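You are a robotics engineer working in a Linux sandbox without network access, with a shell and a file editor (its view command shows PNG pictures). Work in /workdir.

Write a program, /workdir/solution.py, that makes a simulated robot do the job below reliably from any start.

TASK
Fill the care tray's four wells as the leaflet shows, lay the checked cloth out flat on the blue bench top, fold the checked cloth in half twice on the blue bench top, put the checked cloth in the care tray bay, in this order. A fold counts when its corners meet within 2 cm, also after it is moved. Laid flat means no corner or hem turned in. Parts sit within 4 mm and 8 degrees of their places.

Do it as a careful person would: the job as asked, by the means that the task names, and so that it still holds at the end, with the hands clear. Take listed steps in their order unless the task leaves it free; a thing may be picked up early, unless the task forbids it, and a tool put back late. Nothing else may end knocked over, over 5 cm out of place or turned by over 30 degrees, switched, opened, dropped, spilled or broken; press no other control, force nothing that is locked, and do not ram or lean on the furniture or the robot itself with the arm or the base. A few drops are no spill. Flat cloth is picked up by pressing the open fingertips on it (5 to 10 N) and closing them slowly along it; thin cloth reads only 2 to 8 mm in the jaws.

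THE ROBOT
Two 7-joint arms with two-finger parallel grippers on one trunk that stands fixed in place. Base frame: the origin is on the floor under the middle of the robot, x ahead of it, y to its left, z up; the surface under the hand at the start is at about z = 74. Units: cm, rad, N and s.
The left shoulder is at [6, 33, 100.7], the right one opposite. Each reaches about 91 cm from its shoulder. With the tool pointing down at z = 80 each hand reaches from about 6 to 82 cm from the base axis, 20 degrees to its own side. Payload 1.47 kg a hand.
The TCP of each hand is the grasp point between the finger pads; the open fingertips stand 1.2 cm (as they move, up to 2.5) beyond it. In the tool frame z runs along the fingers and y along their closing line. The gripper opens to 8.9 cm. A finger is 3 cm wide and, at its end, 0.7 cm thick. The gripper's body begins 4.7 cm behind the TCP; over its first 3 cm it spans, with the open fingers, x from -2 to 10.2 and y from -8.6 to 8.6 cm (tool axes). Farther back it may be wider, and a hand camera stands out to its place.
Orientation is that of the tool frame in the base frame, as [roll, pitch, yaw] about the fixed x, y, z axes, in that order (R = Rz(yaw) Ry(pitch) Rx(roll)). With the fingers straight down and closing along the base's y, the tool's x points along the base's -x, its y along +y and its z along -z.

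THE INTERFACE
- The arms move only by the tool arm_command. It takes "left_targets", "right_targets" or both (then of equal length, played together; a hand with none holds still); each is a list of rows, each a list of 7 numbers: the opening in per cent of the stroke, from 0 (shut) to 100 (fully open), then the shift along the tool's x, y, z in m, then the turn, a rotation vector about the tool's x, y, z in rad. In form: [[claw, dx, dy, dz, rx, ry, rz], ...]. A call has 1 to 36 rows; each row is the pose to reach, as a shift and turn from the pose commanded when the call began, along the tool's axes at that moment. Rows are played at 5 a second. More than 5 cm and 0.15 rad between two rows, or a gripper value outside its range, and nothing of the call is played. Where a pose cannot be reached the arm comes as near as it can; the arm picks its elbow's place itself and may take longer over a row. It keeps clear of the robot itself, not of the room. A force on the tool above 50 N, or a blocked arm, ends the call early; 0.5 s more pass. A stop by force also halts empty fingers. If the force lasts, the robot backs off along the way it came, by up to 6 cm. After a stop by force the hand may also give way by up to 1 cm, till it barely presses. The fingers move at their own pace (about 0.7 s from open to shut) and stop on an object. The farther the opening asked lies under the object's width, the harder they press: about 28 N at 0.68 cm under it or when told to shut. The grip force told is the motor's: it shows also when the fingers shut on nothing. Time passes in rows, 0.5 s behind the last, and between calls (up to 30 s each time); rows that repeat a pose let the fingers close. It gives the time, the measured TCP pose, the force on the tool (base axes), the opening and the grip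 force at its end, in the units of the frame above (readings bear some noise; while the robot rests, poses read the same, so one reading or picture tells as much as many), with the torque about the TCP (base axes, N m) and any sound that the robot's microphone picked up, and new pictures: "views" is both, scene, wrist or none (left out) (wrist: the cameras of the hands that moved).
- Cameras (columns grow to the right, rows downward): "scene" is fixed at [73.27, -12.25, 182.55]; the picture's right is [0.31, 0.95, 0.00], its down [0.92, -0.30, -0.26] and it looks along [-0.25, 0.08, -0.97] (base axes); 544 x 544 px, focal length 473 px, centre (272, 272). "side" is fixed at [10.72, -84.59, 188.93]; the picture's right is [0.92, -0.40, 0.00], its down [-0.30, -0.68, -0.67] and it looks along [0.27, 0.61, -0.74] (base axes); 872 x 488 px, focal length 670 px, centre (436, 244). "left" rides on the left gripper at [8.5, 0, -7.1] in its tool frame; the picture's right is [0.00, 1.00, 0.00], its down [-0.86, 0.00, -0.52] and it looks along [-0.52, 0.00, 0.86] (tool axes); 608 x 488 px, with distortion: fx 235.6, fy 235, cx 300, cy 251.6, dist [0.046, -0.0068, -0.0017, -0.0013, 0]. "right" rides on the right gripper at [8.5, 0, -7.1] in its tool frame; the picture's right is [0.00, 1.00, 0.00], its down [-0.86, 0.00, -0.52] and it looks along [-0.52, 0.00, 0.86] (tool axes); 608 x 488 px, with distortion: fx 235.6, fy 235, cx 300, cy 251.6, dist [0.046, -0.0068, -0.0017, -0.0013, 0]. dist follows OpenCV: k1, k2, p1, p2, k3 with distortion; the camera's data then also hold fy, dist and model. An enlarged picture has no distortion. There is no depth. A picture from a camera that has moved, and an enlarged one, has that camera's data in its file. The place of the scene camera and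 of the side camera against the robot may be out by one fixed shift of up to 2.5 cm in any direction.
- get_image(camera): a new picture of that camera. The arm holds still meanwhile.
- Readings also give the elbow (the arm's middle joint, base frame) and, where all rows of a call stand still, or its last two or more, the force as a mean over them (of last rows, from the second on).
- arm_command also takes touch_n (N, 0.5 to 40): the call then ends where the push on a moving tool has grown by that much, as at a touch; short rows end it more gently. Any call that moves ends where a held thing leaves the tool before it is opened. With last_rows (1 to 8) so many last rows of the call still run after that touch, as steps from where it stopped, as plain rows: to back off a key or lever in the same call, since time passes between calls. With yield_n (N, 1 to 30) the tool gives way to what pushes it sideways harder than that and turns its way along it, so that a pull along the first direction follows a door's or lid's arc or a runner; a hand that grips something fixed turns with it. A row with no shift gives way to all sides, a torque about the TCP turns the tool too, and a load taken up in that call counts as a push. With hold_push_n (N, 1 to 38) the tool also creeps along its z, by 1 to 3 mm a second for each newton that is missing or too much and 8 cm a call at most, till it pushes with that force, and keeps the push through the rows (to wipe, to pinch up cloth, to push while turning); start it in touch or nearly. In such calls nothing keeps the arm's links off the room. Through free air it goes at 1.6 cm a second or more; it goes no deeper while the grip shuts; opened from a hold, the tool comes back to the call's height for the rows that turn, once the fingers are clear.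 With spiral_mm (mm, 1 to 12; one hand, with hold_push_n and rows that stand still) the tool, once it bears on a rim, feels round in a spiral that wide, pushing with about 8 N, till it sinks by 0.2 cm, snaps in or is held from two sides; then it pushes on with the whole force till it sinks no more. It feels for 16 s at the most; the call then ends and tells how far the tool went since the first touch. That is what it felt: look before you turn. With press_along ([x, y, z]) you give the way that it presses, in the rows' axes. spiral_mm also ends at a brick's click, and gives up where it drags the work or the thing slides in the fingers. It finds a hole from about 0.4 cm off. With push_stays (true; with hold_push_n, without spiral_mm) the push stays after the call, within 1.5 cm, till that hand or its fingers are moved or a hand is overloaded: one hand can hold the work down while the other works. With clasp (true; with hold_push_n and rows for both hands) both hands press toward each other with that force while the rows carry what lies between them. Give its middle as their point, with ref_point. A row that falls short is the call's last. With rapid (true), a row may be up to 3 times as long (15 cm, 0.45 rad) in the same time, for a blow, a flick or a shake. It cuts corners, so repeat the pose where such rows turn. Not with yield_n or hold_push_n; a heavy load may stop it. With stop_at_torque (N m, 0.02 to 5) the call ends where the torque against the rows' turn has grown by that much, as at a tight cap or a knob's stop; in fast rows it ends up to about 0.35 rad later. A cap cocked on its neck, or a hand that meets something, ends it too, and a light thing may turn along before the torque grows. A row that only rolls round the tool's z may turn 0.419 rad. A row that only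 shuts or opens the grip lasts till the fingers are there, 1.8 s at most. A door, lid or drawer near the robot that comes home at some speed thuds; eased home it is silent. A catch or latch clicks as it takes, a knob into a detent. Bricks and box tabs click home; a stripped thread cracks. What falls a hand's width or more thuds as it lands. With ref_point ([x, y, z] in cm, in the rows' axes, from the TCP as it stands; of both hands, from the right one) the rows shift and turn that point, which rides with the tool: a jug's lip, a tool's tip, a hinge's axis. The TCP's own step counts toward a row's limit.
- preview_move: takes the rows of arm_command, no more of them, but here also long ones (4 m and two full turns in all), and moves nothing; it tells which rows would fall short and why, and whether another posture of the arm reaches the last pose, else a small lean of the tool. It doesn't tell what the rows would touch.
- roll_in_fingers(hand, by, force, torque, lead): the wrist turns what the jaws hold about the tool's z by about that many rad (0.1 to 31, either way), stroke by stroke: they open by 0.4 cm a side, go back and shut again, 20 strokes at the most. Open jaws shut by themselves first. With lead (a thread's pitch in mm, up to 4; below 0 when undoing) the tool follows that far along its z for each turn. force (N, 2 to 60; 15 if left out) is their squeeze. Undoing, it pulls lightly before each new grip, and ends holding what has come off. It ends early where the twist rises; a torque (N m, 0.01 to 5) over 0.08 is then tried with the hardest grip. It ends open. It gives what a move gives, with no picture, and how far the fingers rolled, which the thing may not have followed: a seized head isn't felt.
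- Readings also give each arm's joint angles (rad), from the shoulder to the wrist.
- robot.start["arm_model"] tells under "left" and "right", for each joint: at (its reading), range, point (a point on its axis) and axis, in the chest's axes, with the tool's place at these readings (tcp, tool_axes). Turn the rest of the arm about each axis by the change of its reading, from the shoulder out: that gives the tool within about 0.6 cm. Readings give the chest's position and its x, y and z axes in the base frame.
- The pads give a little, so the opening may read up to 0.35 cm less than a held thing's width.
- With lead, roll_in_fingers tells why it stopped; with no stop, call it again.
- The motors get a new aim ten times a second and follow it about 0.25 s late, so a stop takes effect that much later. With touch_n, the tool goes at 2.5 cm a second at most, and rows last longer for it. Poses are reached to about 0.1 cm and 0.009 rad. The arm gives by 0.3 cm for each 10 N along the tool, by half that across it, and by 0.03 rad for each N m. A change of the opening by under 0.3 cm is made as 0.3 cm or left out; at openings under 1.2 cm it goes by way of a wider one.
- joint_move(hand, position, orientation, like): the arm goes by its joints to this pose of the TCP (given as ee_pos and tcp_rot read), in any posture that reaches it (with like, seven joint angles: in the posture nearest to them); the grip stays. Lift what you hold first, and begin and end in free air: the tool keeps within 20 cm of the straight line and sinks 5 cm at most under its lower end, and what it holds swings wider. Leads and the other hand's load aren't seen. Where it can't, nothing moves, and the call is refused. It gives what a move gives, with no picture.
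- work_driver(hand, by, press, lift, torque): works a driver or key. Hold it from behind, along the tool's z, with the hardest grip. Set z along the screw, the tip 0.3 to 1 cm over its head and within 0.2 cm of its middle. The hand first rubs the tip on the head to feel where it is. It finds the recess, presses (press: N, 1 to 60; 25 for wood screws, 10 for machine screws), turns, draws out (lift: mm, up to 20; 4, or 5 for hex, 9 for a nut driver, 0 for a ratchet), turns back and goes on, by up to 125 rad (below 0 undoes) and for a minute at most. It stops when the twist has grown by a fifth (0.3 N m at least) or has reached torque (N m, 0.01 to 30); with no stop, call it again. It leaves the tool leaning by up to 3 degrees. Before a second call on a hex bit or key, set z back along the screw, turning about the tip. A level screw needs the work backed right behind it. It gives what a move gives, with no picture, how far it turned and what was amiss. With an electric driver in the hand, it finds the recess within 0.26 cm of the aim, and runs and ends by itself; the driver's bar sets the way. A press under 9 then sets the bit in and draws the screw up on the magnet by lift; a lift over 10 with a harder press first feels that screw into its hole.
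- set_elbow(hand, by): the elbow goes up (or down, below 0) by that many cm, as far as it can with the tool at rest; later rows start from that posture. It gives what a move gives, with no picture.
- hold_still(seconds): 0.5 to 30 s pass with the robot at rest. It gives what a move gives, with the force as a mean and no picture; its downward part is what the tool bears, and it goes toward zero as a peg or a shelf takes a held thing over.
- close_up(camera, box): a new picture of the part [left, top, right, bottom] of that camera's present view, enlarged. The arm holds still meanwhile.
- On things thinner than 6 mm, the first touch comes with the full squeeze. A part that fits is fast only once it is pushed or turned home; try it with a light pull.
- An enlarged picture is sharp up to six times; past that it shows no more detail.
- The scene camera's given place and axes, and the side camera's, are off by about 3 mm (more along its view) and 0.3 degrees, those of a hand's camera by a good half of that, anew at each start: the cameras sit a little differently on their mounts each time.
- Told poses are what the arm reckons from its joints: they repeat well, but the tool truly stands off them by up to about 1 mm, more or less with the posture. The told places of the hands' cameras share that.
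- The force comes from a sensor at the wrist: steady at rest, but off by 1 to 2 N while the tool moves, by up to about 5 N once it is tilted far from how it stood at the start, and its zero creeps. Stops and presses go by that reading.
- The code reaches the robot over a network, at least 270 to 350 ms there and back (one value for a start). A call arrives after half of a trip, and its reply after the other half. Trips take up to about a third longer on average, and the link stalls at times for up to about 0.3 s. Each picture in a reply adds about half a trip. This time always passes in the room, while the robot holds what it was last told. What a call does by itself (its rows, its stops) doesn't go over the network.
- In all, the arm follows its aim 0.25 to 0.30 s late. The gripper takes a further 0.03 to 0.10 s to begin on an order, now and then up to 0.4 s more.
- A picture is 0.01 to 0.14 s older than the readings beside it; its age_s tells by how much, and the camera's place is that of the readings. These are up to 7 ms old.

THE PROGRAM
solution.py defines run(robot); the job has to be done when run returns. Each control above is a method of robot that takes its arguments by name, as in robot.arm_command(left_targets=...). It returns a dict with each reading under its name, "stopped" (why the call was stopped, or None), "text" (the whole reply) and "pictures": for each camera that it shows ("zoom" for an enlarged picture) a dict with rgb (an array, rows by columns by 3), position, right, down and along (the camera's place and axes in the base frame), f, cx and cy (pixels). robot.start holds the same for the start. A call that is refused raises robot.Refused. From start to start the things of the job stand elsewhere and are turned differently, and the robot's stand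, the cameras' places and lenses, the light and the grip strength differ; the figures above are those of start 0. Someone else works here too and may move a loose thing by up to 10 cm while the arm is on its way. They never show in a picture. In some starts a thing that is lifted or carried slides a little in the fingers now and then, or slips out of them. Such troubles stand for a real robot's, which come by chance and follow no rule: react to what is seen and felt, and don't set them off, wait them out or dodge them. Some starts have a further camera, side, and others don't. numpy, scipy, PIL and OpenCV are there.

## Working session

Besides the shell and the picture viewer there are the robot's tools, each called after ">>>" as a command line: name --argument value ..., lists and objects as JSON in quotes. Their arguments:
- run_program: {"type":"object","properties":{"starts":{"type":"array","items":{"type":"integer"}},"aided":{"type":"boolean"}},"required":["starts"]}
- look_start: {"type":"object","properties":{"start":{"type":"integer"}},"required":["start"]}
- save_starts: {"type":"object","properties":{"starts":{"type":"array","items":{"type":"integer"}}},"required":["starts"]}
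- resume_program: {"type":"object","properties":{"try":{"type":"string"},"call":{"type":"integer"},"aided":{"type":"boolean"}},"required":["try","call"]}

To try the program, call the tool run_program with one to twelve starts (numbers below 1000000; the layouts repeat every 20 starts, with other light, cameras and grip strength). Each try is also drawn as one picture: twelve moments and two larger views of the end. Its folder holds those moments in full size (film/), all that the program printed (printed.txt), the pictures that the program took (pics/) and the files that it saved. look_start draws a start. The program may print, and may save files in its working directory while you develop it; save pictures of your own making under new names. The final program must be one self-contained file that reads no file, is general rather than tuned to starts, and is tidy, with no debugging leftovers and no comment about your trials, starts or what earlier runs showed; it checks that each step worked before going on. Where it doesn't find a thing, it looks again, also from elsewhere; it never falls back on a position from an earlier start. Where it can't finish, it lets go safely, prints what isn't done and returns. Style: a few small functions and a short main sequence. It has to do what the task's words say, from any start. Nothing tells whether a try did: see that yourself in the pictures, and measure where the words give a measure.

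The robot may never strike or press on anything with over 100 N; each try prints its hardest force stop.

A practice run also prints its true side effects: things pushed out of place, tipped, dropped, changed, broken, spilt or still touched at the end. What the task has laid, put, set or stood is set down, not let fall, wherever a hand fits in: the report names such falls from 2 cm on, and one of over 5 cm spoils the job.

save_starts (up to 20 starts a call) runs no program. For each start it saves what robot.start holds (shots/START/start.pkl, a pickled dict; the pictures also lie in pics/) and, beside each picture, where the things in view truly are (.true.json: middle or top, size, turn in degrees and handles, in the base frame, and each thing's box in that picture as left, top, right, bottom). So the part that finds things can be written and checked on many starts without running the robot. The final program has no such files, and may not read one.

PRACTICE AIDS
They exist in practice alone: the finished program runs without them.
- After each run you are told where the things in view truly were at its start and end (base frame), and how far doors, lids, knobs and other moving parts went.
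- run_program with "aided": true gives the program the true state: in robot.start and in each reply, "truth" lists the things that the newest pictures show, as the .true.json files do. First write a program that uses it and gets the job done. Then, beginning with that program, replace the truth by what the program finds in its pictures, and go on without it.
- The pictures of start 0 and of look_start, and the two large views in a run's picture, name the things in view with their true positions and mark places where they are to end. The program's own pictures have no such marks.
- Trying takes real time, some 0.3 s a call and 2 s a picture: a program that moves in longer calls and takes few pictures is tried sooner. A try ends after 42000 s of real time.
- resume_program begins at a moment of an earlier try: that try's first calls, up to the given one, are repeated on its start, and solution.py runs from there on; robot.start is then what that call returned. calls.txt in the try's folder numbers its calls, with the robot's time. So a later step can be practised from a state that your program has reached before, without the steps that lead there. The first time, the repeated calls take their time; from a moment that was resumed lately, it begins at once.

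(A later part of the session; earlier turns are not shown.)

View /workdir/view/a.png

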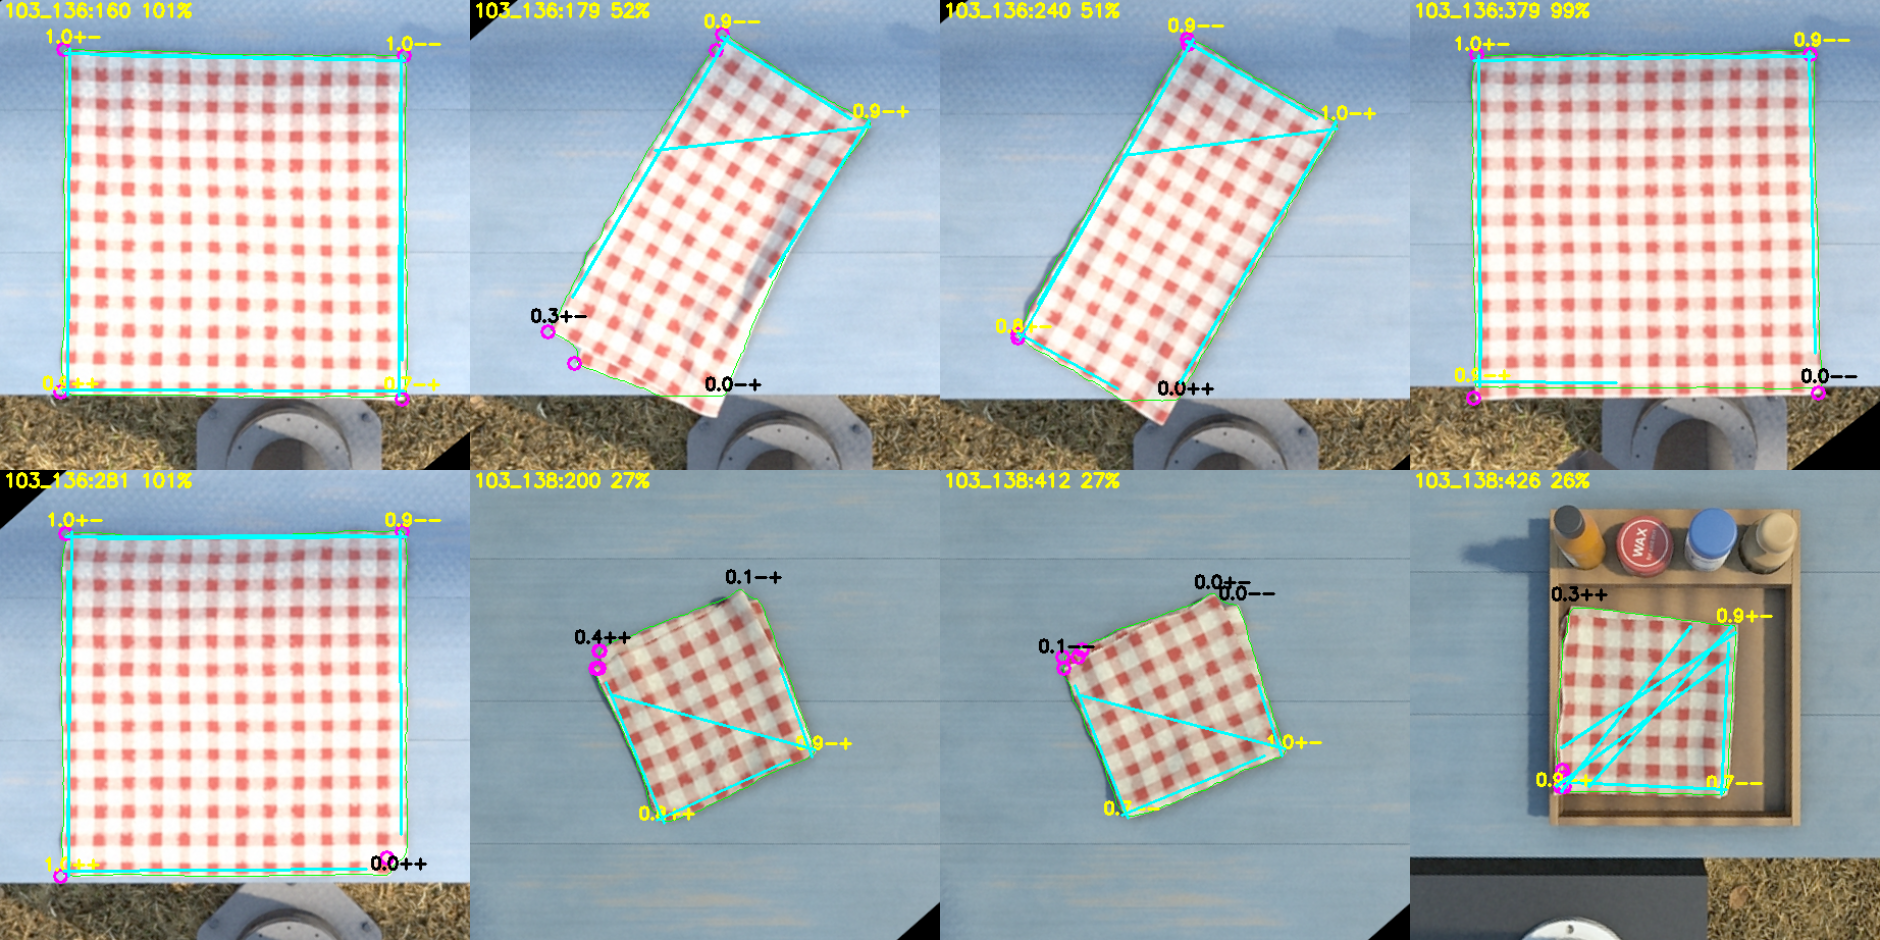

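```bash
cd /workdir && ls && wc -l src/m[0-7]*.py && cat mk.sh && cat dev/r.py && cat dev/dbg.py | head -80
```

```text
__pycache__
dev
last.sh
mk.sh
mont.py
pics
runs
shots
solution.py
src
src_038
src_044
src_048
src_054
src_064
src_083
src_084
src_096
src_103
start0
view
   36 src/m0_head.py
  200 src/m1_motion.py
  106 src/m2_view.py
  224 src/m3_find.py
  247 src/m4_fill.py
  152 src/m5_cloth.py
  458 src/m6_spread.py
  154 src/m7_fold.py
 1577 total
#!/bin/bash
cat "$@" > /workdir/solution.py
ROUNDS=30
# ---- debugging helpers (not part of the final program)
import builtins
def print(*a):
    with open('log.txt','a') as f: builtins.print(*a,file=f)
def say(*a):
    print(*a); builtins.print(*a,end='; ')
def err(rig,part,well):
    try:
        t=tr(rig,part.name); print('  TRUE',part.name,np.round(np.array(t['centre'][:2])-well,2),'foot',t['foot_top_z'][0],'tilt',t['tilt'],'t',rig.now['t'])
    except Exception as e: pass
_call=Rig.call
_n=[0]
def _dbg_call(self,control,**a):
    _n[0]+=1; r=_call(self,control,**a)
    if r.get('truth'): self.truth=r['truth']
    if r.get('stopped'): print('   STOP call %d t=%s'%(_n[0],r.get('t')),r['stopped'][:90])
    sh=[k+': '+str(v)[:110] for k,v in r.items() if 'short' in k]
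    if sh and control!='preview_move': print('   SHORT',sh)
    return r
Rig.call=_dbg_call
def tr(rig,name='checked cloth'):
    return [t for t in getattr(rig,'truth',None) or rig.robot.start['truth'] if t['name']==name][0]
def cc(rig,tag=''):
    if 'truth' not in rig.robot.start: return
    c=tr(rig); print('  ',tag,'t',rig.now['t'],'corners',c['own_corners'],'open',c['lies_open'],'top',c['top_z']); return np.array(c['own_corners'])[:,:2]
def info(rig,hs=HANDS,tag=''):
    for h in hs: print('  ',tag,h,np.round(rig.at(h),1).tolist(),'F',rig.now[h+'_force'],'open',rig.opening(h),'ff',rig.now[h+'_finger_force'],'q',np.round(rig.now[h+'_joint angles'],1).tolist())
def fz(rig,hs=HANDS):
    for h in hs: rig.call('close_up',camera=h,box=[200,190,400,340])
def top(rig,h,xy):
    a=bearing(h,xy)
    if not rig.move({h:[spot(np.array(xy)-10.3*heading(a),30.4,a,100,31*heading(a))]}): print('top short')
    return rig.call('close_up',camera=h,box=[130,30,470,310])['pictures']['zoom']
def mism(k):
    d=lambda i,j: length(k[i,:2]-k[j,:2])
    return min((max(d(0,1),d(2,3)),max(d(0,3),d(1,2)))), max(d(i,j) for i in range(4) for j in range(i))
def show(rig,cloth,things):
    import pickle
    try: t=tr(rig); k=np.array(t['own_corners']); op=t['lies_open']
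    except Exception: k=np.zeros((4,3)); op=None
    c,g=cloth.oblong(); m=mism(k)
    print('LOOK call',_n[0],'t',rig.now['t'],'area %.1f'%(100*cloth.share),'true',op,k.tolist(),'sides',np.linalg.norm(c-np.roll(c,1,0),axis=1).round(1),'gaps',g.round(1),'mism %.1f %.1f'%m,'blunt',cloth.bluntness().round(1),'even %.2f'%cloth.evenness())
    builtins.print('%d: %.0f%%'%(_n[0],100*cloth.share)+(' (%.1f)'%(m[1] if m[1]<5 else m[0]) if 0<m[0]<5 else ''),end=' ')
    if len(_looks)>=ROUNDS: raise Trouble('debug cap')
    _looks.append(dict(call=_n[0],true=k,pic=_last[0],centre=cloth.centre,op=op,tray=tuple(things.tray))); pickle.dump(_looks,open('looks.pkl','wb'))
_looks=[]; _last=[None]
_snap=snapshot
def snapshot(*a,**k):
    _last[0]=v=_snap(*a,**k); _last[0]=dict(v.__dict__,rgb=v.rgb.astype('u1')); return v

def folded(rig,plan):
    if 'truth' not in rig.robot.start: return
    k=np.array(tr(rig)['own_corners']); print('  FOLDED ahead/side/z',np.c_[turned(k[:,:2]-plan.middle,-plan.direction),k[:,2]-74].round(1).tolist())
```

```bash
cd /workdir && cat src/m0_head.py src/m1_motion.py src/m2_view.py
```

```text
"""Fill the care tray, spread the checked cloth, fold it twice and lay it in the tray's bay.

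Lengths are in cm, angles in degrees, heights are counted from the bench top.
"""
from collections import namedtuple
from itertools import chain, combinations, islice, product

import cv2
import numpy as np
from scipy import ndimage, optimize, spatial
from scipy.spatial.transform import Rotation

DEBUG = True
BENCH_Z = 74.0
HANDS = ("left", "right")
SIDE = {"left": 1, "right": -1}
SHOULDER = {"left": np.array([6.0, 33.0, 100.7]), "right": np.array([6.0, -33.0, 100.7])}
FINGERTIP = 2.5      # how far the fingertips stand beyond the TCP
STROKE = 8.88        # the jaws' full opening
LENS = np.array([8.5, 0, -7.0])      # a hand's camera in the tool frame, and its axes
LENS_AXES = np.array([[0, 1, 0], [-0.856, 0, -0.517], [-0.517, 0, 0.856]])

TRAY = np.array([14.6, 11.55])       # half its length and width
RIM, WELL_FLOOR, BAY_FLOOR = 2.8, 1.4, 0.6
BAY, BAY_HALF = np.array([-3.05, 0]), 10.75      # in the tray's frame, like the wells and the block they are in
BLOCK, BLOCK_HALF = np.array([11.2, 0]), np.array([3.4, 11.55])

# The parts in the leaflet's order. Body is the height of the widest stretch, hold that of the fingertips
# in a grasp; rounds are the circles (height, radius) that show from above, the uppermost first.
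Part = namedtuple("Part", "name radius height body hold rounds well")
PARTS = (Part("flax oil bottle", 1.8, 9.9, 6.2, 3.6, ((9.8, 1.05), (6.0, 1.8)), (10.9, 8.25)),
         Part("wax tin", 2.5, 3.4, 3.4, 1.5, ((3.3, 2.47), (3.4, 1.9)), (10.9, 2.7)),
         Part("scouring salt jar", 1.95, 7.0, 7.0, 3.0, ((6.9, 1.9),), (10.9, -2.95)),
         Part("pot brush", 2.2, 7.1, 3.5, 1.6, ((6.5, 1.63), (3.5, 2.2)), (10.9, -8.15)))
BOTTLE, TIN, JAR, BRUSH = PARTS
PLAY = 0.1                           # between a part and the wall of its well


class Trouble(Exception):
    """A step cannot be finished."""


class Undone(Exception):
    """The cloth has to be spread out again."""


# ---------------------------------------------------------------- geometry

def heading(angle):
    return np.array([np.cos(np.radians(angle)), np.sin(np.radians(angle))])


def angle_of(v):
    return float(np.degrees(np.arctan2(v[1], v[0])))


def wrap(angle, period=360):
    return (angle + period / 2) % period - period / 2


def length(v):
    return float(np.linalg.norm(v))


def unit(v):
    return np.asarray(v, float) / max(length(v), 1e-9)


def turned(points, angle):
    """Points in the plane, turned about the origin."""
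    return np.asarray(points, float) @ np.array([heading(angle), heading(angle + 90)])


def bearing(hand, xy):
    """The direction in which a place lies from a hand's shoulder."""
    return angle_of(np.asarray(xy[:2]) - SHOULDER[hand][:2])


def spot(xy, height, yaw, grip, lean=(0, 0)):
    """A hand's pose: where its fingertips are, which way its camera side faces,
    its opening in per cent, and by how much its fingers lean toward x and y."""
    return np.array([xy[0], xy[1], height, yaw, grip, lean[0], lean[1]], float)


def tool_pose(s):
    """The TCP's position and axes at a spot."""
    upright = Rotation.from_euler("xyz", [180, 0, s[3]], degrees=True)
    axes = (Rotation.from_rotvec([s[6], -s[5], 0], degrees=True) * upright).as_matrix()
    return np.array([s[0], s[1], BENCH_Z + s[2]]) - FINGERTIP * axes[:, 2], axes


def reach_left(hand, s, shifts=np.zeros((1, 2))):
    """How much of the arm's reach is to spare at a spot, for each of some shifts of it."""
    position, axes = tool_pose(s)
    arm = position + np.c_[shifts, np.zeros(len(shifts))] - 24.7 * axes[:, 2] - SHOULDER[hand]
    sideways = arm - np.outer(arm @ axes[:, 2], axes[:, 2])
    return 62.5 - np.linalg.norm(arm - 7.6 * sideways / np.linalg.norm(sideways, axis=1, keepdims=True), axis=1)


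def reaching(hand, s, level=False):
    """The spot with its fingers leaning outward as far as the arm's reach needs; if level, both tips stay at one height."""
    s, outward = s.copy(), heading(bearing(hand, s))
    if level:
        outward = heading(s[3]) * np.sign(heading(s[3]) @ outward)
    for _ in range(20 if level else 50):
        if reach_left(hand, s)[0] > 0:
            break
        s[5:] += outward
    return s


def posture(model, chest, position, axes):
    """Joint angles that reach a pose with the elbow up."""
    points = np.array(model["point"]) + chest
    joints = np.array(model["axis"])
    aim = np.radians(angle_of(position - points[0]))
    turn = wrap(np.arctan2(axes[1, 0], axes[0, 0]) - aim, 2 * np.pi)
    low, high = np.array(model["range"]).T + [[0.05], [-0.05]]

    def miss(q):
        tcp = np.array(model["tcp"]) + chest
        tool = np.array(model["tool_axes"]).T
        for i in reversed(range(7)):
            step = Rotation.from_rotvec(joints[i] * (q[i] - model["at"][i])).as_matrix()
            tcp, tool = points[i] + step @ (tcp - points[i]), step @ tool
        return np.r_[(tcp - position) / 30, Rotation.from_matrix(tool @ axes.T).as_rotvec(), 0.02 * q[2]]

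    guess = np.array([aim, 0, 0, 1.6, 0, 1.5, -turn]) * [joints[0, 2], 1, 1, 1, 1, 1, joints[0, 2]]
    return optimize.least_squares(miss, np.clip(guess, low, high), bounds=(low, high)).x


# ---------------------------------------------------------------- moving

class Rig:
    """The robot with its newest readings."""

    def __init__(self, robot):
        self.robot = robot
        self.now = robot.start
        self.lens_error = {h: np.zeros(3) for h in HANDS}
        self.grip = {h: round(100 * min(1, self.opening(h) / STROKE)) * (self.opening(h) > 1.2) for h in HANDS}

    def call(self, control, **arguments):
        reply = getattr(self.robot, control)(**arguments)
        if "left_ee_pos" in reply:
            self.now = reply
        return reply

    def opening(self, hand):
        return self.now[hand + "_opening"]

    def is_gripping(self, hand):
        return self.now[hand + "_finger_force"] > 2 and self.opening(hand) > 0.08

    def pose(self, hand):
        axes = Rotation.from_euler("xyz", self.now[hand + "_tcp_rot"]).as_matrix()
        return np.array(self.now[hand + "_ee_pos"], float), axes

    def at(self, hand):
        """The hand's present spot; its yaw tells how far the wrist is wound up."""
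        position, axes = self.pose(hand)
        tip = position + FINGERTIP * axes[:, 2]
        lean = unit(axes[:2, 2]) * np.degrees(np.arccos(np.clip(-axes[2, 2], -1, 1)))
        yaw = angle_of(Rotation.from_rotvec([-lean[1], lean[0], 0], degrees=True).apply(axes[:, 0]))
        wound = bearing(hand, tip) + SIDE[hand] * np.degrees(self.now[hand + "_joint angles"][6])
        return spot(tip, tip[2] - BENCH_Z, wound + wrap(yaw - wound), self.grip[hand], lean)

    def shifted(self, hand, by=(0, 0), up=0, grip=None):
        s = self.at(hand)
        s[:3] += [by[0], by[1], up]
        s[4] = s[4] if grip is None else grip
        return s

    def rows(self, paths):
        """Paths of spots as the robot takes them: as shifts and turns from where each hand is."""
        rows = {}
        for hand, path in paths.items():
            origin, frame = self.pose(hand)
            rows[hand + "_targets"] = [
                [float(grip), *(frame.T @ (position - origin) / 100).tolist(),
                 *Rotation.from_matrix(frame.T @ axes).as_rotvec().tolist()]
                for grip, position, axes in ((s[4], *tool_pose(s)) for s in path)]
        return rows

    def play(self, paths, **options):
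        """Plays one spot a row. True if every hand got to its last one."""
        for first in range(0, len(next(iter(paths.values()))), 36):
            piece = {hand: path[first:first + 36] for hand, path in paths.items()}
            self.grip.update({hand: path[-1][4] for hand, path in piece.items()})
            if self.call("arm_command", **self.rows(piece), **options)["stopped"]:
                return False
            if "hold_push_n" not in options and any(
                    length(self.pose(hand)[0] - tool_pose(path[-1])[0]) > 0.8 for hand, path in piece.items()):
                return False
        return True

    def paths(self, ways, step, turn):
        """Fills in between each hand's spots, keeping the hands in step with each other."""
        last = {hand: self.at(hand) for hand in ways}
        paths = {hand: [] for hand in ways}
        for targets in zip(*ways.values()):
            goal = {hand: reaching(hand, s) for hand, s in zip(ways, targets)}
            count = 1
            for hand, s in goal.items():
                s[3] = bearing(hand, s) + wrap(s[3] - bearing(hand, s))
                change = s - last[hand]
                count = max(count, length(change[:3]) / step, (abs(change[3]) + length(change[5:])) / turn)
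            shares = np.linspace(0, 1, int(np.ceil(count)) + 1)[1:]
            for hand, s in goal.items():
                paths[hand] += [last[hand] + share * (s - last[hand]) for share in shares]
            last = goal
        return paths

    def move(self, ways, step=4.0, rest=0, **options):
        """Takes each hand through its list of spots."""
        return self.play({hand: path + path[-1:] * rest for hand, path in self.paths(ways, step, 7.5).items()}, **options)

    def can_move(self, ways):
        try:
            reply = self.call("preview_move", **self.rows(self.paths(ways, 40, 60)))
        except self.robot.Refused as e:
            if DEBUG: print('   preview refused', str(e)[:150])
            return False
        if DEBUG: print('   preview', reply['text'][:260].replace('\n', ' '))
        return not any("short" in name for name in reply)

    def swing(self, hand, s):
        """Takes a hand to a spot by its joints, which also brings the elbow back up."""
        position, axes = tool_pose(reaching(hand, s))
        like = posture(self.robot.start["arm_model"][hand], np.array(self.now["chest position"]), position, axes)
        try:
            self.call("joint_move", hand=hand, position=position.tolist(), like=like.tolist(),
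                      orientation=Rotation.from_matrix(axes).as_euler("xyz").tolist())
        except self.robot.Refused:
            return False
        return self.grip[hand] == s[4] or self.move({hand: [s]})


# ---------------------------------------------------------------- looking

def tints(rgb):
    red, green, blue = np.moveaxis(np.log(rgb + 6), -1, 0)
    return np.stack([red - blue, green - (red + blue) / 2, (red + green + blue) / 3], axis=-1)


def ramp(values, low, high):
    """Rises from 0 at low to 1 at high."""
    return np.clip((values - low) / (high - low), 0, 1)


class View:
    """An enlarged picture together with its camera."""

    def __init__(self, picture, shift=(0, 0, 0)):
        self.rgb = picture["rgb"].astype(np.float32)
        self.eye = np.array(picture["position"]) - [0, 0, BENCH_Z] + shift
        self.axes = np.array([picture[name] for name in ("right", "down", "along")])
        self.focus, self.middle = picture["f"], np.array([picture["cx"], picture["cy"]])
        seen = tints(self.rgb[::4, ::4]).reshape(-1, 3)
        plain = (np.abs(seen[:, 1]) < 0.09) & (seen[:, 2] > 3.3)
        blue = seen[plain & (seen[:, 0] < np.clip(np.median(seen[:, 0]) + 0.08, -0.03, 0.2))]
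        self.bench = np.median(blue if len(blue) else seen, axis=0)

    def colours(self, xy, height):
        """The colours seen at a grid of places; black where the picture ends."""
        points = np.concatenate([xy, np.broadcast_to(height, xy.shape[:2])[..., None]], axis=2)
        local = (points - self.eye) @ self.axes.T
        pixels = self.middle + self.focus * local[..., :2] / np.maximum(local[..., 2:], 1e-3) - 0.5
        return cv2.remap(self.rgb, pixels.astype(np.float32), None, cv2.INTER_LINEAR)

    def tints(self, xy, height):
        """Warmth, greenness and lightness at a grid of places, each against the bench's."""
        return np.moveaxis(tints(self.colours(xy, height)) - self.bench, 2, 0)


def grid(centre, reach, cell):
    """A square grid of places round a centre: rows run along x, columns along y."""
    line = cell * np.arange(-round(reach / cell), round(reach / cell) + 1)
    return np.stack(np.meshgrid(line, line, indexing="ij"), axis=2) + centre


def cell_of(places):
    return places[1, 0, 0] - places[0, 0, 0]


def snapshot(rig, hand, centre, reach, height=0):
    """An enlarged picture of a round patch, from where the hand is."""
    position, axes = rig.pose(hand)
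    rim = np.array([[*(centre + reach * heading(a)), BENCH_Z + height] for a in range(0, 360, 15)])
    local = ((rim - position) @ axes - LENS) @ LENS_AXES.T
    lens = rig.robot.start["pictures"][hand]
    pixels = [lens["cx"], lens["cy"]] + lens["f"] * local[:, :2] / np.maximum(local[:, 2:], 1)
    size = np.array(lens["rgb"].shape[1::-1])
    box = np.r_[np.clip(pixels.min(0), 0, size - 40), np.clip(pixels.max(0), 40, size)]
    picture = rig.call("close_up", camera=hand, box=box.astype(int).tolist())["pictures"]["zoom"]
    return View(picture, axes @ rig.lens_error[hand])


def vantage(xy, height, yaw, grip, tilt=0):
    """The spot that puts a hand's camera straight over a place; a tilt turns it to face down."""
    s = spot(xy, height, yaw, grip, tilt * heading(yaw))
    position, axes = tool_pose(s)
    s[:2] += xy - (position + axes @ LENS)[:2]
    return s


def circle(radius, centre=(0, 0)):
    """An outline as rows of a point and the normal there."""
    return np.array([[*(centre + radius * heading(a)), *heading(a)] for a in np.arange(0, 360, 1.0)])


def oblong(half, centre=(0, 0)):
    return np.array([[*(centre + half * (n + along * n[::-1])), *n] for n in np.array([[1, 0], [0, 1], [-1, 0], [0, -1]])
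                     for along in np.linspace(-1, 1, 250)])


def edge_match(view, outline, height, places, turn=0):
    """For each place of a grid, the share of an outline, laid round it, that runs along edges in the picture."""
    outline = turned(outline.reshape(-1, 2), turn).reshape(-1, 4)
    cell = cell_of(places)
    margin = int(np.abs(outline[:, :2]).max() / cell) + 4
    wider = grid(places.mean((0, 1)), (len(places) // 2 + margin) * cell, cell)
    tones = np.log(cv2.GaussianBlur(view.colours(wider, height), (0, 0), 1) + 6)
    tones += 1.5 * (tones - tones.mean(2, keepdims=True))
    gx, gy = np.gradient(tones, axis=(0, 1))
    tensor = np.stack([gx * gx, gx * gy, gy * gy]).mean(3)
    tensor /= tensor[0] + tensor[2] + 0.04 ** 2
    nx, ny = outline[:, 2:].T
    rows, columns = np.round(outline[:, :2].T / cell).astype(int) + margin
    score = 0
    for layer, weights in zip(tensor, (nx * nx - ny * ny, 4 * nx * ny, ny * ny - nx * nx)):
        kernel = np.zeros((2 * margin + 1,) * 2, np.float32)
        np.add.at(kernel, (rows, columns), weights / len(outline))
        score = score + cv2.matchTemplate(layer, kernel, cv2.TM_CCORR)
    return score


def peak(score, places):
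    """The best place, as the middle of the top of the score's highest hill, and its score."""
    best = np.unravel_index(np.argmax(score), score.shape)
    hills = ndimage.label(score >= score[best] - 0.1 * abs(score[best]))[0]
    return places[hills == hills[best]].mean(0), float(score[best])
```

```bash
cd /workdir && cat src/m3_find.py src/m4_fill.py
```

```text
# ---------------------------------------------------------------- finding the tray and the parts

# Where a part is: its middle, the height of what it rests on, and where its top points if it has fallen over.
Lie = namedtuple("Lie", "xy base fallen")
LOOKOUTS = np.array([(52., -25), (60, -8), (60, -42), (42, -35), (45, 5)])
CLOTH_LOOKOUTS = np.array([(52., 35), (55, 5), (42, -30), (35, 25), (70, 25), (50, 55)])


class Tray(namedtuple("Tray", "centre turn")):
    def place(self, point):
        return self.centre + turned(point, self.turn)

    def distance(self, xy, centre=(0, 0), half=TRAY):
        """How far places lie outside the tray, or outside a given oblong of it."""
        return (np.abs(turned(xy - self.place(centre), -self.turn)) - half).max(-1)


def find_tray(view, near, placed):
    """The tray by its outline, its empty wells and the tops of the parts placed in the others, or None."""
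    shapes = [(oblong(TRAY), RIM, 0.4)]
    for part in PARTS:
        height, radius = part.rounds[0] if part in placed else (RIM - WELL_FLOOR, part.radius + PLAY)
        shapes.append((circle(radius, part.well), WELL_FLOOR + height, 0.15))
    places = grid(near, 30, 0.2)

    def match(turn):
        return peak(sum(weight * edge_match(view, shape, height, places, turn) for shape, height, weight in shapes), places)

    centre, score, turn = max(((*match(turn), turn) for turn in range(-40, 41, 2)), key=lambda found: found[1])
    return Tray(centre, turn) if score > 0.47 else None


def find_leaflet(view, tray):
    """The x of the leaflet's foot and the y of its left end, or None."""
    places = grid(tray.centre + [TRAY[0] + 37, 0], 35, 0.5)
    warm, _, light = view.tints(places, 0)
    paper = ndimage.binary_closing((warm - 0.1 * light > 0.1) & (light > -2), np.ones((3, 7)))
    paper = ndimage.binary_opening(paper, np.ones((4, 40)))
    rows = np.flatnonzero(paper[:, len(places) // 2])
    if not len(rows):
        return None
    return places[rows[0], 0, 0] - 0.5, places[0, np.flatnonzero(paper[rows[0]:rows[0] + 4].any(0))[-1], 1]


def disc_mean(values, radius, cell, hole=0.0):
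    """The mean of a map over a disc or ring round each of its places."""
    distance = np.linalg.norm(grid(0, radius, cell), axis=2)
    kernel = ((distance <= radius) & (distance >= hole)).astype(np.float32)
    return cv2.filter2D(values.astype(np.float32), -1, kernel / kernel.sum())


def largest(mask):
    labels, count = ndimage.label(mask)
    return labels == 1 + np.argmax(np.bincount(labels.ravel())[1:]) if count else mask


def bare_bench(view, places):
    warm, green, light = view.tints(places, 0)
    return (warm < 0.17) & (np.abs(green) < 0.08) & (light > -1.8)


def bench_top(view, places):
    """Which places lie within the part of the bench that the picture shows."""
    bare = largest(ndimage.binary_opening(bare_bench(view, places), np.ones((7, 7))))
    hull = np.zeros(bare.shape, np.uint8)
    if bare.any():
        cv2.fillConvexPoly(hull, cv2.convexHull(cv2.findNonZero(bare.astype(np.uint8))), 1)
    return hull > 0


def top_colour(part, warm, green, light):
    """How well tints fit a part's cap, lid or knob."""
    if part is BOTTLE:
        return ramp(warm, 0.85, 0.6) * ramp(warm, -0.1, 0.1) * ramp(light, 0.5, 0.2)
    if part is TIN:
        return ramp(green, -0.1, -0.25)
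    if part is JAR:
        return ramp(warm - 0.28 * light, -0.1, -0.4)
    return ramp(warm, 0.2, 0.45) * ramp(warm, 1.5, 1.2) * ramp(green, -0.15, -0.05)


def body_colour(part, warm, green, _):
    if part is BOTTLE:
        return ramp(warm, 0.7, 1.2) * ramp(green, -0.25, -0.15)
    return ramp(warm, 0.2, 0.45) if part is BRUSH else ramp(warm, 0, 0.15)


def rounds_match(view, rounds, base, places):
    return np.mean([edge_match(view, circle(radius), base + height, places) for height, radius in rounds], axis=0)


def likeness(view, part, places, base, fallen):
    """How much the picture looks as if the part stood, or lay that way, at each place."""
    def share(colour, along, size):
        """The share of that colour round the point so far up the part."""
        if fallen is None:
            seen = view.tints(places, base + along)
        else:
            seen = view.tints(places + (along - part.height / 2) * heading(fallen), base + part.radius + 0.5)
        return disc_mean(colour(part, *seen), size, cell_of(places))

    if fallen is None:
        colours = share(top_colour, *part.rounds[0])
        if part in (BOTTLE, BRUSH):
            colours *= ramp(share(body_colour, 0.6 * part.height, part.radius), 0, 0.25 if part is BOTTLE else 0.9)
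        edge = rounds_match(view, part.rounds, base, places)
    else:
        colours = share(top_colour, part.height - 0.7, 0.6)
        for along in (0.8, 0.65 * part.height):
            colours *= ramp(share(body_colour, along, 0.8), 0, 0.7)
        body = oblong(np.array([part.body / 2, part.radius]), ((part.body - part.height) / 2, 0))
        edge = edge_match(view, body[250:], base + part.radius, places, fallen)
    if part is TIN:
        colours = ramp(colours, 0.3, 0.7)
    return colours * ramp(ndimage.maximum_filter(edge, 2), -0.1, 0.65)


class Things:
    """What is known of the bench, the tray, the leaflet, the parts and the cloth's place."""

    def __init__(self):
        self.tray = self.leaflet = None
        self.parts, self.handled, self.placed = {}, set(), set()
        self.near_edge, self.left_edge, self.near_ends = np.inf, -np.inf, []
        self.cloth = CLOTH_LOOKOUTS[0]

    def note_bench(self, view, centre):
        """Adds what a picture shows of the bench. Its near edge is where it is most often seen to end."""
        places = grid(centre, 44, 0.4)
        bare = largest(ndimage.binary_opening(bare_bench(view, places), np.ones((4, 4))))
        if bare.any():
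            x, y = np.where(bare, places[..., 0], np.inf).min(0), np.where(bare, places[..., 1], -np.inf).max(1)
            self.near_ends = ends = np.sort(np.r_[self.near_ends, x[np.isfinite(x)]])
            self.near_edge = 0.7 + ends[np.argmax(ends.searchsorted(ends + 0.5) - ends.searchsorted(ends - 0.5))]
            self.left_edge = max(self.left_edge, np.percentile(y[np.isfinite(y)], 75))

    def note_placed(self, parts):
        self.placed |= set(parts)
        self.parts.update({part: Lie(self.tray.place(part.well), WELL_FLOOR, None) for part in self.placed})

    def others(self, part):
        return {other: lie for other, lie in self.parts.items() if other is not part}

    def footings(self, view, part, places):
        """For the bench, the bay and the block of wells: its height, and how well a part could rest on each place."""
        free = np.ones(places.shape[:2])
        for other, lie in self.others(part).items():
            free *= np.linalg.norm(places - lie.xy, axis=2) > other.radius + part.radius - 1
        bench = ramp(disc_mean(bare_bench(view, places), part.radius + 3, cell_of(places), part.radius + 0.5), 0.1, 0.4)
        bench *= self.tray.distance(places) > part.radius - 1
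        bench *= (places[..., 0] < self.leaflet[0] - 1) | (places[..., 1] > self.leaflet[1] + 2)
        if np.ptp(places[..., 0]) > 30:
            bench *= ndimage.binary_erosion(bench_top(view, places), iterations=5)
        bay = self.tray.distance(places, BAY, BAY_HALF) < 0.5 - part.radius
        block = (self.tray.distance(places) < 0) & (self.tray.distance(places, BAY, BAY_HALF) > 0)
        on_wood = free * (0.65 if part is BRUSH else 0.85)
        return (0, free * bench), (BAY_FLOOR, on_wood * bay), (RIM, on_wood * block)

    def find_part(self, view, part, near, reach, standing=False, to_beat=0.5):
        """Notes where a part is and returns how well it shows there, or 0.

        A part that has been in the hand may have fallen anywhere."""
        places = grid(near, reach, 0.2)
        footings = self.footings(view, part, places)
        guesses = [(*footing, None) for footing in footings[:3 if part in self.handled else 1]]
        if part in self.handled and not standing:
            guesses += [(*footing, fallen) for footing in footings[:2] for fallen in range(0, 360, 15 if reach > 15 else 6)]
        best = 0
        for base, footing, fallen in guesses:
            if footing.max() > max(best, to_beat):
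                xy, score = peak(footing * likeness(view, part, places, base, fallen), places)
                if score > max(best, to_beat):
                    best, self.parts[part] = score, Lie(xy, base, fallen)
        if DEBUG: print('   find', part.name, best and (np.round(self.parts[part].xy, 1), *self.parts[part][1:]), round(best, 2))
        return best

    def room(self, points, part=None):
        """How far each set of points stays from everything but the given part."""
        xy, height = points[..., :2], points[..., 2]
        foot, end = self.leaflet
        tray = np.maximum(self.tray.distance(xy), -self.tray.distance(xy, BAY, BAY_HALF))
        gaps = [np.maximum(tray, height - RIM),
                np.max([foot + 0.36 * height - xy[..., 0], xy[..., 1] - end, height - 27], axis=0)]
        for other, lie in self.others(part).items():
            radius = other.radius if lie.fallen is None else other.height / 2
            gaps.append(np.maximum(np.linalg.norm(xy - lie.xy, axis=-1) - radius, height - lie.base - other.height))
        return np.min(gaps, axis=(0, -1))

    def free_bench(self, xy):
        """How far places lie within the free part of the bench."""
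        foot, end = self.leaflet
        return np.min([xy[..., 0] - self.near_edge, self.left_edge - xy[..., 1], self.tray.distance(xy),
                       xy[..., 1] - self.tray.centre[1], np.maximum(foot - xy[..., 0], xy[..., 1] - end)], axis=0)


def rise(rig, hand, height):
    if rig.at(hand)[2] < height - 1:
        rig.move({hand: [rig.shifted(hand, up=height - rig.at(hand)[2])]})


def survey(rig, things, first=0):
    """Finds the tray, the leaflet and the loose parts, from as many places as it takes."""
    rise(rig, "right", 20)
    things.tray = things.leaflet = None
    things.parts, views = {}, []
    sure = {part: 0.5 for part in (TIN, JAR, BOTTLE, BRUSH) if part not in things.placed}
    for lookout in np.roll(LOOKOUTS, -first, axis=0):
        rig.swing("right", vantage(lookout, 34, 0, 100, 31))
        views.append((snapshot(rig, "right", lookout, 44), lookout))
        things.note_bench(*views[-1])
        things.tray = things.tray or find_tray(*views[-1], things.placed)
        things.leaflet = things.leaflet or things.tray and find_leaflet(views[-1][0], things.tray)
        if things.leaflet:
            things.note_placed([])
            for (view, centre), part in product(views, sure):
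                if sure[part] < 0.8:
                    sure[part] = max(sure[part], things.find_part(view, part, centre, 44, to_beat=sure[part]))
            views = []
            if all(score >= 0.8 for score in sure.values()):
                break
    if not things.leaflet:
        raise Trouble("the tray and its leaflet are not to be seen")


# ---------------------------------------------------------------- filling the wells

HOVER = 10.0         # the fingertips' height over what the camera measures


def jaws(width):
    return float(np.clip(100 * width / STROKE, 0, 100))


def hand_points(s):
    """Points on the outside of the fingers, the gripper's body, the wrist and the camera at a spot."""
    half = s[4] * STROKE / 200
    fingers = [(x, side * (half + out), z) for x in (-1.5, 0, 1.5) for side in (-1, 1)
               for out, z in ((0.7, 2.3), (1.2, 0), (2.2, -2.3))]
    body = [(x, y * (half + 4.2), -4.7) for x in (-2, 2, 6, 10.5) for y in np.linspace(-1, 1, 7)]
    wrist = [(*(5 * heading(angle)), z) for angle in range(0, 360, 45) for z in (-11, -17, -23)]
    camera = list(product((8.5, 12), (-2, 2), (-8, -11)))
    position, axes = tool_pose(s)
    return position - [0, 0, BENCH_Z] + np.array(fingers + body + wrist + camera) @ axes.T


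def plan_grasp(things, part):
    """The grasp with the most room round the hand and the part square in the jaws.

    A fallen part is taken with the fingers leaning toward its foot, so that it can be stood up."""
    xy, base, fallen = things.parts[part]
    outward = bearing("right", xy)
    if fallen is None:
        choices = [spot(xy, base + part.hold, outward + turn, jaws(2 * part.radius + 1.6))
                   for turn in range(-160, 161, 10)]
    else:
        xy = xy + (0.7 * part.body - part.height / 2) * heading(fallen)
        yaws = outward + np.clip(wrap(np.array([fallen, fallen + 180]) - outward), -165, 165)
        choices = [spot(xy, base + 1, yaw, jaws(2 * part.radius + 2), -lean * heading(fallen))
                   for yaw, lean in ((yaws[0], 28), (yaws[0], 16), (yaws[0], 0), (yaws[1], 0))]

    def merit(s):
        liking = -0.002 * abs(s[3] + 90) if fallen is None else -0.03 * s[5:] @ heading(fallen)
        return min(things.room(hand_points(s), part), 2) - 0.15 * abs(s[5:] @ heading(s[3] + 90)) + liking

    return max((reaching("right", s) for s in choices), key=merit)


def hover(rig, s, height):
    """Takes the right hand high over the parts to a spot at that height."""
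    goal = s.copy()
    goal[2] = height
    rise(rig, "right", RIM + HOVER)
    if not rig.move({"right": [goal]}, step=4.5, rest=1):
        rise(rig, "right", 20)
        rig.swing("right", spot(SHOULDER["right"][:2] + 40 * heading(bearing("right", s)), 22, s[3], s[4]))
        rig.move({"right": [goal]}, rest=1)


def measure(view, rounds, base, near, reach, to_beat=0.4):
    """The exact middle of something round, or None."""
    places = grid(near, reach, 0.03)
    centre, score = peak(rounds_match(view, rounds, base, places), places)
    if DEBUG: print('   measure', np.round(centre, 2), round(score, 2))
    return centre if score > to_beat else None


def sight_well(rig, things, part, yaw=-90):
    """The middle of a part's well, seen from straight over it."""
    for _ in range(3):
        well = things.tray.place(part.well)
        hover(rig, spot(well, 0, things.tray.turn + yaw, 80), RIM + HOVER)
        seen = measure(snapshot(rig, "right", well, 6, RIM), [(RIM, part.radius + PLAY)], 0, well, 1.2)
        if seen is not None:
            return seen
        survey(rig, things)
    raise Trouble(f"the well of the {part.name} is not to be seen")


def calibrate(rig, things):
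    """Finds the right camera's offset on its mount by seeing one well from opposite sides."""
    first, second = (sight_well(rig, things, TIN, yaw) for yaw in (90, -90))
    error = rig.pose("right")[1].T @ np.r_[(first - second) / 2, 0]
    if DEBUG: print('  lens', error.round(2))
    if length(error) < 0.8:
        rig.lens_error["right"] += error


def aim(rig, things, part):
    """Brings the open hand over a part and returns the grasp, or None if the part is not there.

    Whether a part stands or has fallen is judged with the camera straight over it."""
    standing = part not in things.handled
    for _ in range(5):
        before, grasp = things.parts[part], plan_grasp(things, part)
        top = before.base + part.height
        hover(rig, grasp if standing else vantage(before.xy, 0, bearing("right", before.xy), 80), top + HOVER)
        view = snapshot(rig, "right", before.xy, 10, top / 2)
        if not things.find_part(view, part, before.xy, 6, standing):
            return None
        xy, base, fallen = things.parts[part]
        if length(xy - before.xy) > 1.2:
            continue
        if fallen is not None:
            grasp = plan_grasp(things, part)
            hover(rig, grasp, top + HOVER)
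            return grasp
        xy = measure(view, part.rounds, base, xy, 0.8) if standing else None
        if xy is not None:
            grasp[:3] = *xy, base + part.hold
            return grasp
        standing = True
    return None


def holds(rig, part):
    return abs(rig.opening("right") - 2 * part.radius + 0.15) < 0.4


def grip_part(rig, part, closed):
    width = 2 * part.radius + (-0.7 if closed else 1.2)
    rig.move({"right": [rig.shifted("right", grip=jaws(width))]}, rest=2 * closed)
    return holds(rig, part)


def pick(rig, things, part):
    """Grips a part. Returns the grasp, or None with the hand open."""
    grasp = aim(rig, things, part) if part in things.parts else None
    if grasp is None:
        return None
    things.handled.add(part)
    over = grasp + [0, 0, part.height - part.hold + 1, 0, 0, 0, 0]
    if (rig.move({"right": [over]}, step=3) and rig.move({"right": [grasp]}, step=0.5, rest=1, touch_n=5)
            and grip_part(rig, part, True)):
        if DEBUG: info(rig, ['right'], 'grip')
        return grasp
    grip_part(rig, part, False)
    return None


def carry(rig, things, part, end):
    """Takes the held part to a spot, by the lowest way that keeps it and the hand clear."""
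    start = rig.at("right")
    foot = np.c_[part.radius * circle(1)[::30, :2], np.zeros(12)]
    ahead, across = heading(things.tray.turn), heading(things.tray.turn + 90)
    along = (start[:2] - end[:2]) @ across
    detours = [((0, 0), (0, 0)), (-8 * across, -8 * across)]
    detours += [(out * ahead + share * along * across, out * ahead) for share in (0, 1) for out in (8, -9)]
    for lift, detour in ((lift, detour) for lift in (RIM + 1.2, 9.5, 12.5) for detour in detours):
        way = np.array([start, end, end, end])
        way[1:3, :2] += detour
        way[:, 2] = lift + part.hold
        samples = np.vstack([np.linspace(a, b, 20) for a, b in zip(way, way[1:])])
        if all(things.room(np.vstack([hand_points(s), foot + [s[0], s[1], lift]]), part) > 0.7 for s in samples):
            break
    else:
        way[1:3, :2] = end[:2]
    if DEBUG: print('  way', np.round(way[:, :4]).tolist())
    return rig.move({"right": [*way, end]}, step=2, rest=2) and holds(rig, part)


def set_down(rig, part, depth):
    """Lowers the held part till it bears, and lets go."""
    rig.move({"right": [rig.shifted("right", up=-depth)]}, step=0.4, touch_n=3)
    grip_part(rig, part, False)


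def insert(rig, part, end):
    """Lowers the held part into its well, feeling for the hole if it meets the rim."""
    def sunk():
        return RIM + part.hold - rig.at("right")[2] > 0.8

    if DEBUG: err(rig, part, end[:2])
    seat = end.copy()
    seat[2] = max(part.hold + WELL_FLOOR - 0.3, RIM - 0.2)
    rig.move({"right": [seat]}, step=0.4, touch_n=3)
    if DEBUG: info(rig, ['right'], 'down')
    if not sunk() and holds(rig, part):
        rig.play({"right": [rig.at("right")] * 5}, hold_push_n=8, spiral_mm=4)
        if DEBUG: info(rig, ['right'], 'spiral'); say('SPIRAL', part.name)
    return sunk()


def seated(rig, things, part):
    """Whether a part stands in its well. Only at that height do two views of it agree."""
    well, top = things.tray.place(part.well), WELL_FLOOR + part.height
    yaw, seen = things.tray.turn - 90, []
    for aside in (6, -4):
        hover(rig, vantage(well + aside * heading(yaw), 0, yaw, 80), top + HOVER)
        seen.append(measure(snapshot(rig, "right", well, 6, top / 2), part.rounds, WELL_FLOOR, well, 1.2, 0.3))
    return all(xy is not None for xy in seen) and length(seen[0] - seen[1]) < 0.5


def place(rig, things, part, grasp, well):
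    """Takes the held part to its well. True if it is seen to stand in there; else it goes back where it was."""
    yaw = things.tray.turn - 90
    end = spot(well, RIM + part.hold + 0.6, yaw, rig.grip["right"], (grasp[5:] @ heading(grasp[3])) * heading(yaw))
    if carry(rig, things, part, end) and insert(rig, part, end):
        grip_part(rig, part, False)
        left_at = rig.at("right")
        if seated(rig, things, part):
            return True
        hover(rig, left_at, WELL_FLOOR + part.height + 3)
        rig.move({"right": [left_at]}, step=0.5, touch_n=5)
        grip_part(rig, part, True)
    back = spot(grasp[:2], grasp[2] + 1.5, grasp[3], rig.grip["right"], grasp[5:])
    if holds(rig, part) and carry(rig, things, part, back):
        set_down(rig, part, 2)
    else:
        grip_part(rig, part, False)
    return False


def stand_up(rig, things, part, grasp):
    """Stands the held, fallen part on free bench; if the grasp does not allow it, lays it there to be taken anew."""
    fallen, grip = things.parts[part].fallen, rig.grip["right"]
    lean = -grasp[5:] @ heading(fallen)
    places = [things.tray.place((x, y)) for x in (6, 11) for y in (22, 26, 31)]
    if lean > 12:
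        ends = [spot(xy, 0.7 * part.body + 1.5, 0, grip, (90 - lean, 0)) for xy in places]
    else:
        ends = [spot(xy, 2.5, grasp[3] - fallen + 90, grip, turned(grasp[5:], 90 - fallen)) for xy in places]
    end = max(ends, key=lambda s: min(things.room(np.vstack([hand_points(s), [*s[:2], 0]]), part), 5))
    lifted, over = rig.at("right"), end.copy()
    lifted[2] = over[2] = 14
    turning = np.r_[over[:5], turned(lifted[5:], over[3] - lifted[3])]
    if rig.move({"right": [lifted, turning, over, end]}, step=2.5, rest=1) and holds(rig, part):
        set_down(rig, part, 3)
        rig.move({"right": [rig.shifted("right", -7 * rig.pose("right")[1][:2, 2], 4)]}, step=2)
    elif holds(rig, part):
        set_down(rig, part, rig.at("right")[2])
    rise(rig, "right", 20)


def fill_well(rig, things, part):
    for attempt in range(10):
        well = sight_well(rig, things, part)
        grasp = pick(rig, things, part)
        if grasp is not None and things.parts[part].fallen is not None:
            if DEBUG: say('STANDUP', part.name)
            stand_up(rig, things, part, grasp)
        elif grasp is not None and place(rig, things, part, grasp, well):
            break
        if DEBUG: say('RETRY', part.name, rig.now['t']); err(rig, part, np.zeros(2))
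        survey(rig, things, attempt)
        if part in things.handled and seated(rig, things, part):
            break
    else:
        raise Trouble(f"the {part.name} is not in its well")
    things.note_placed([part])
```

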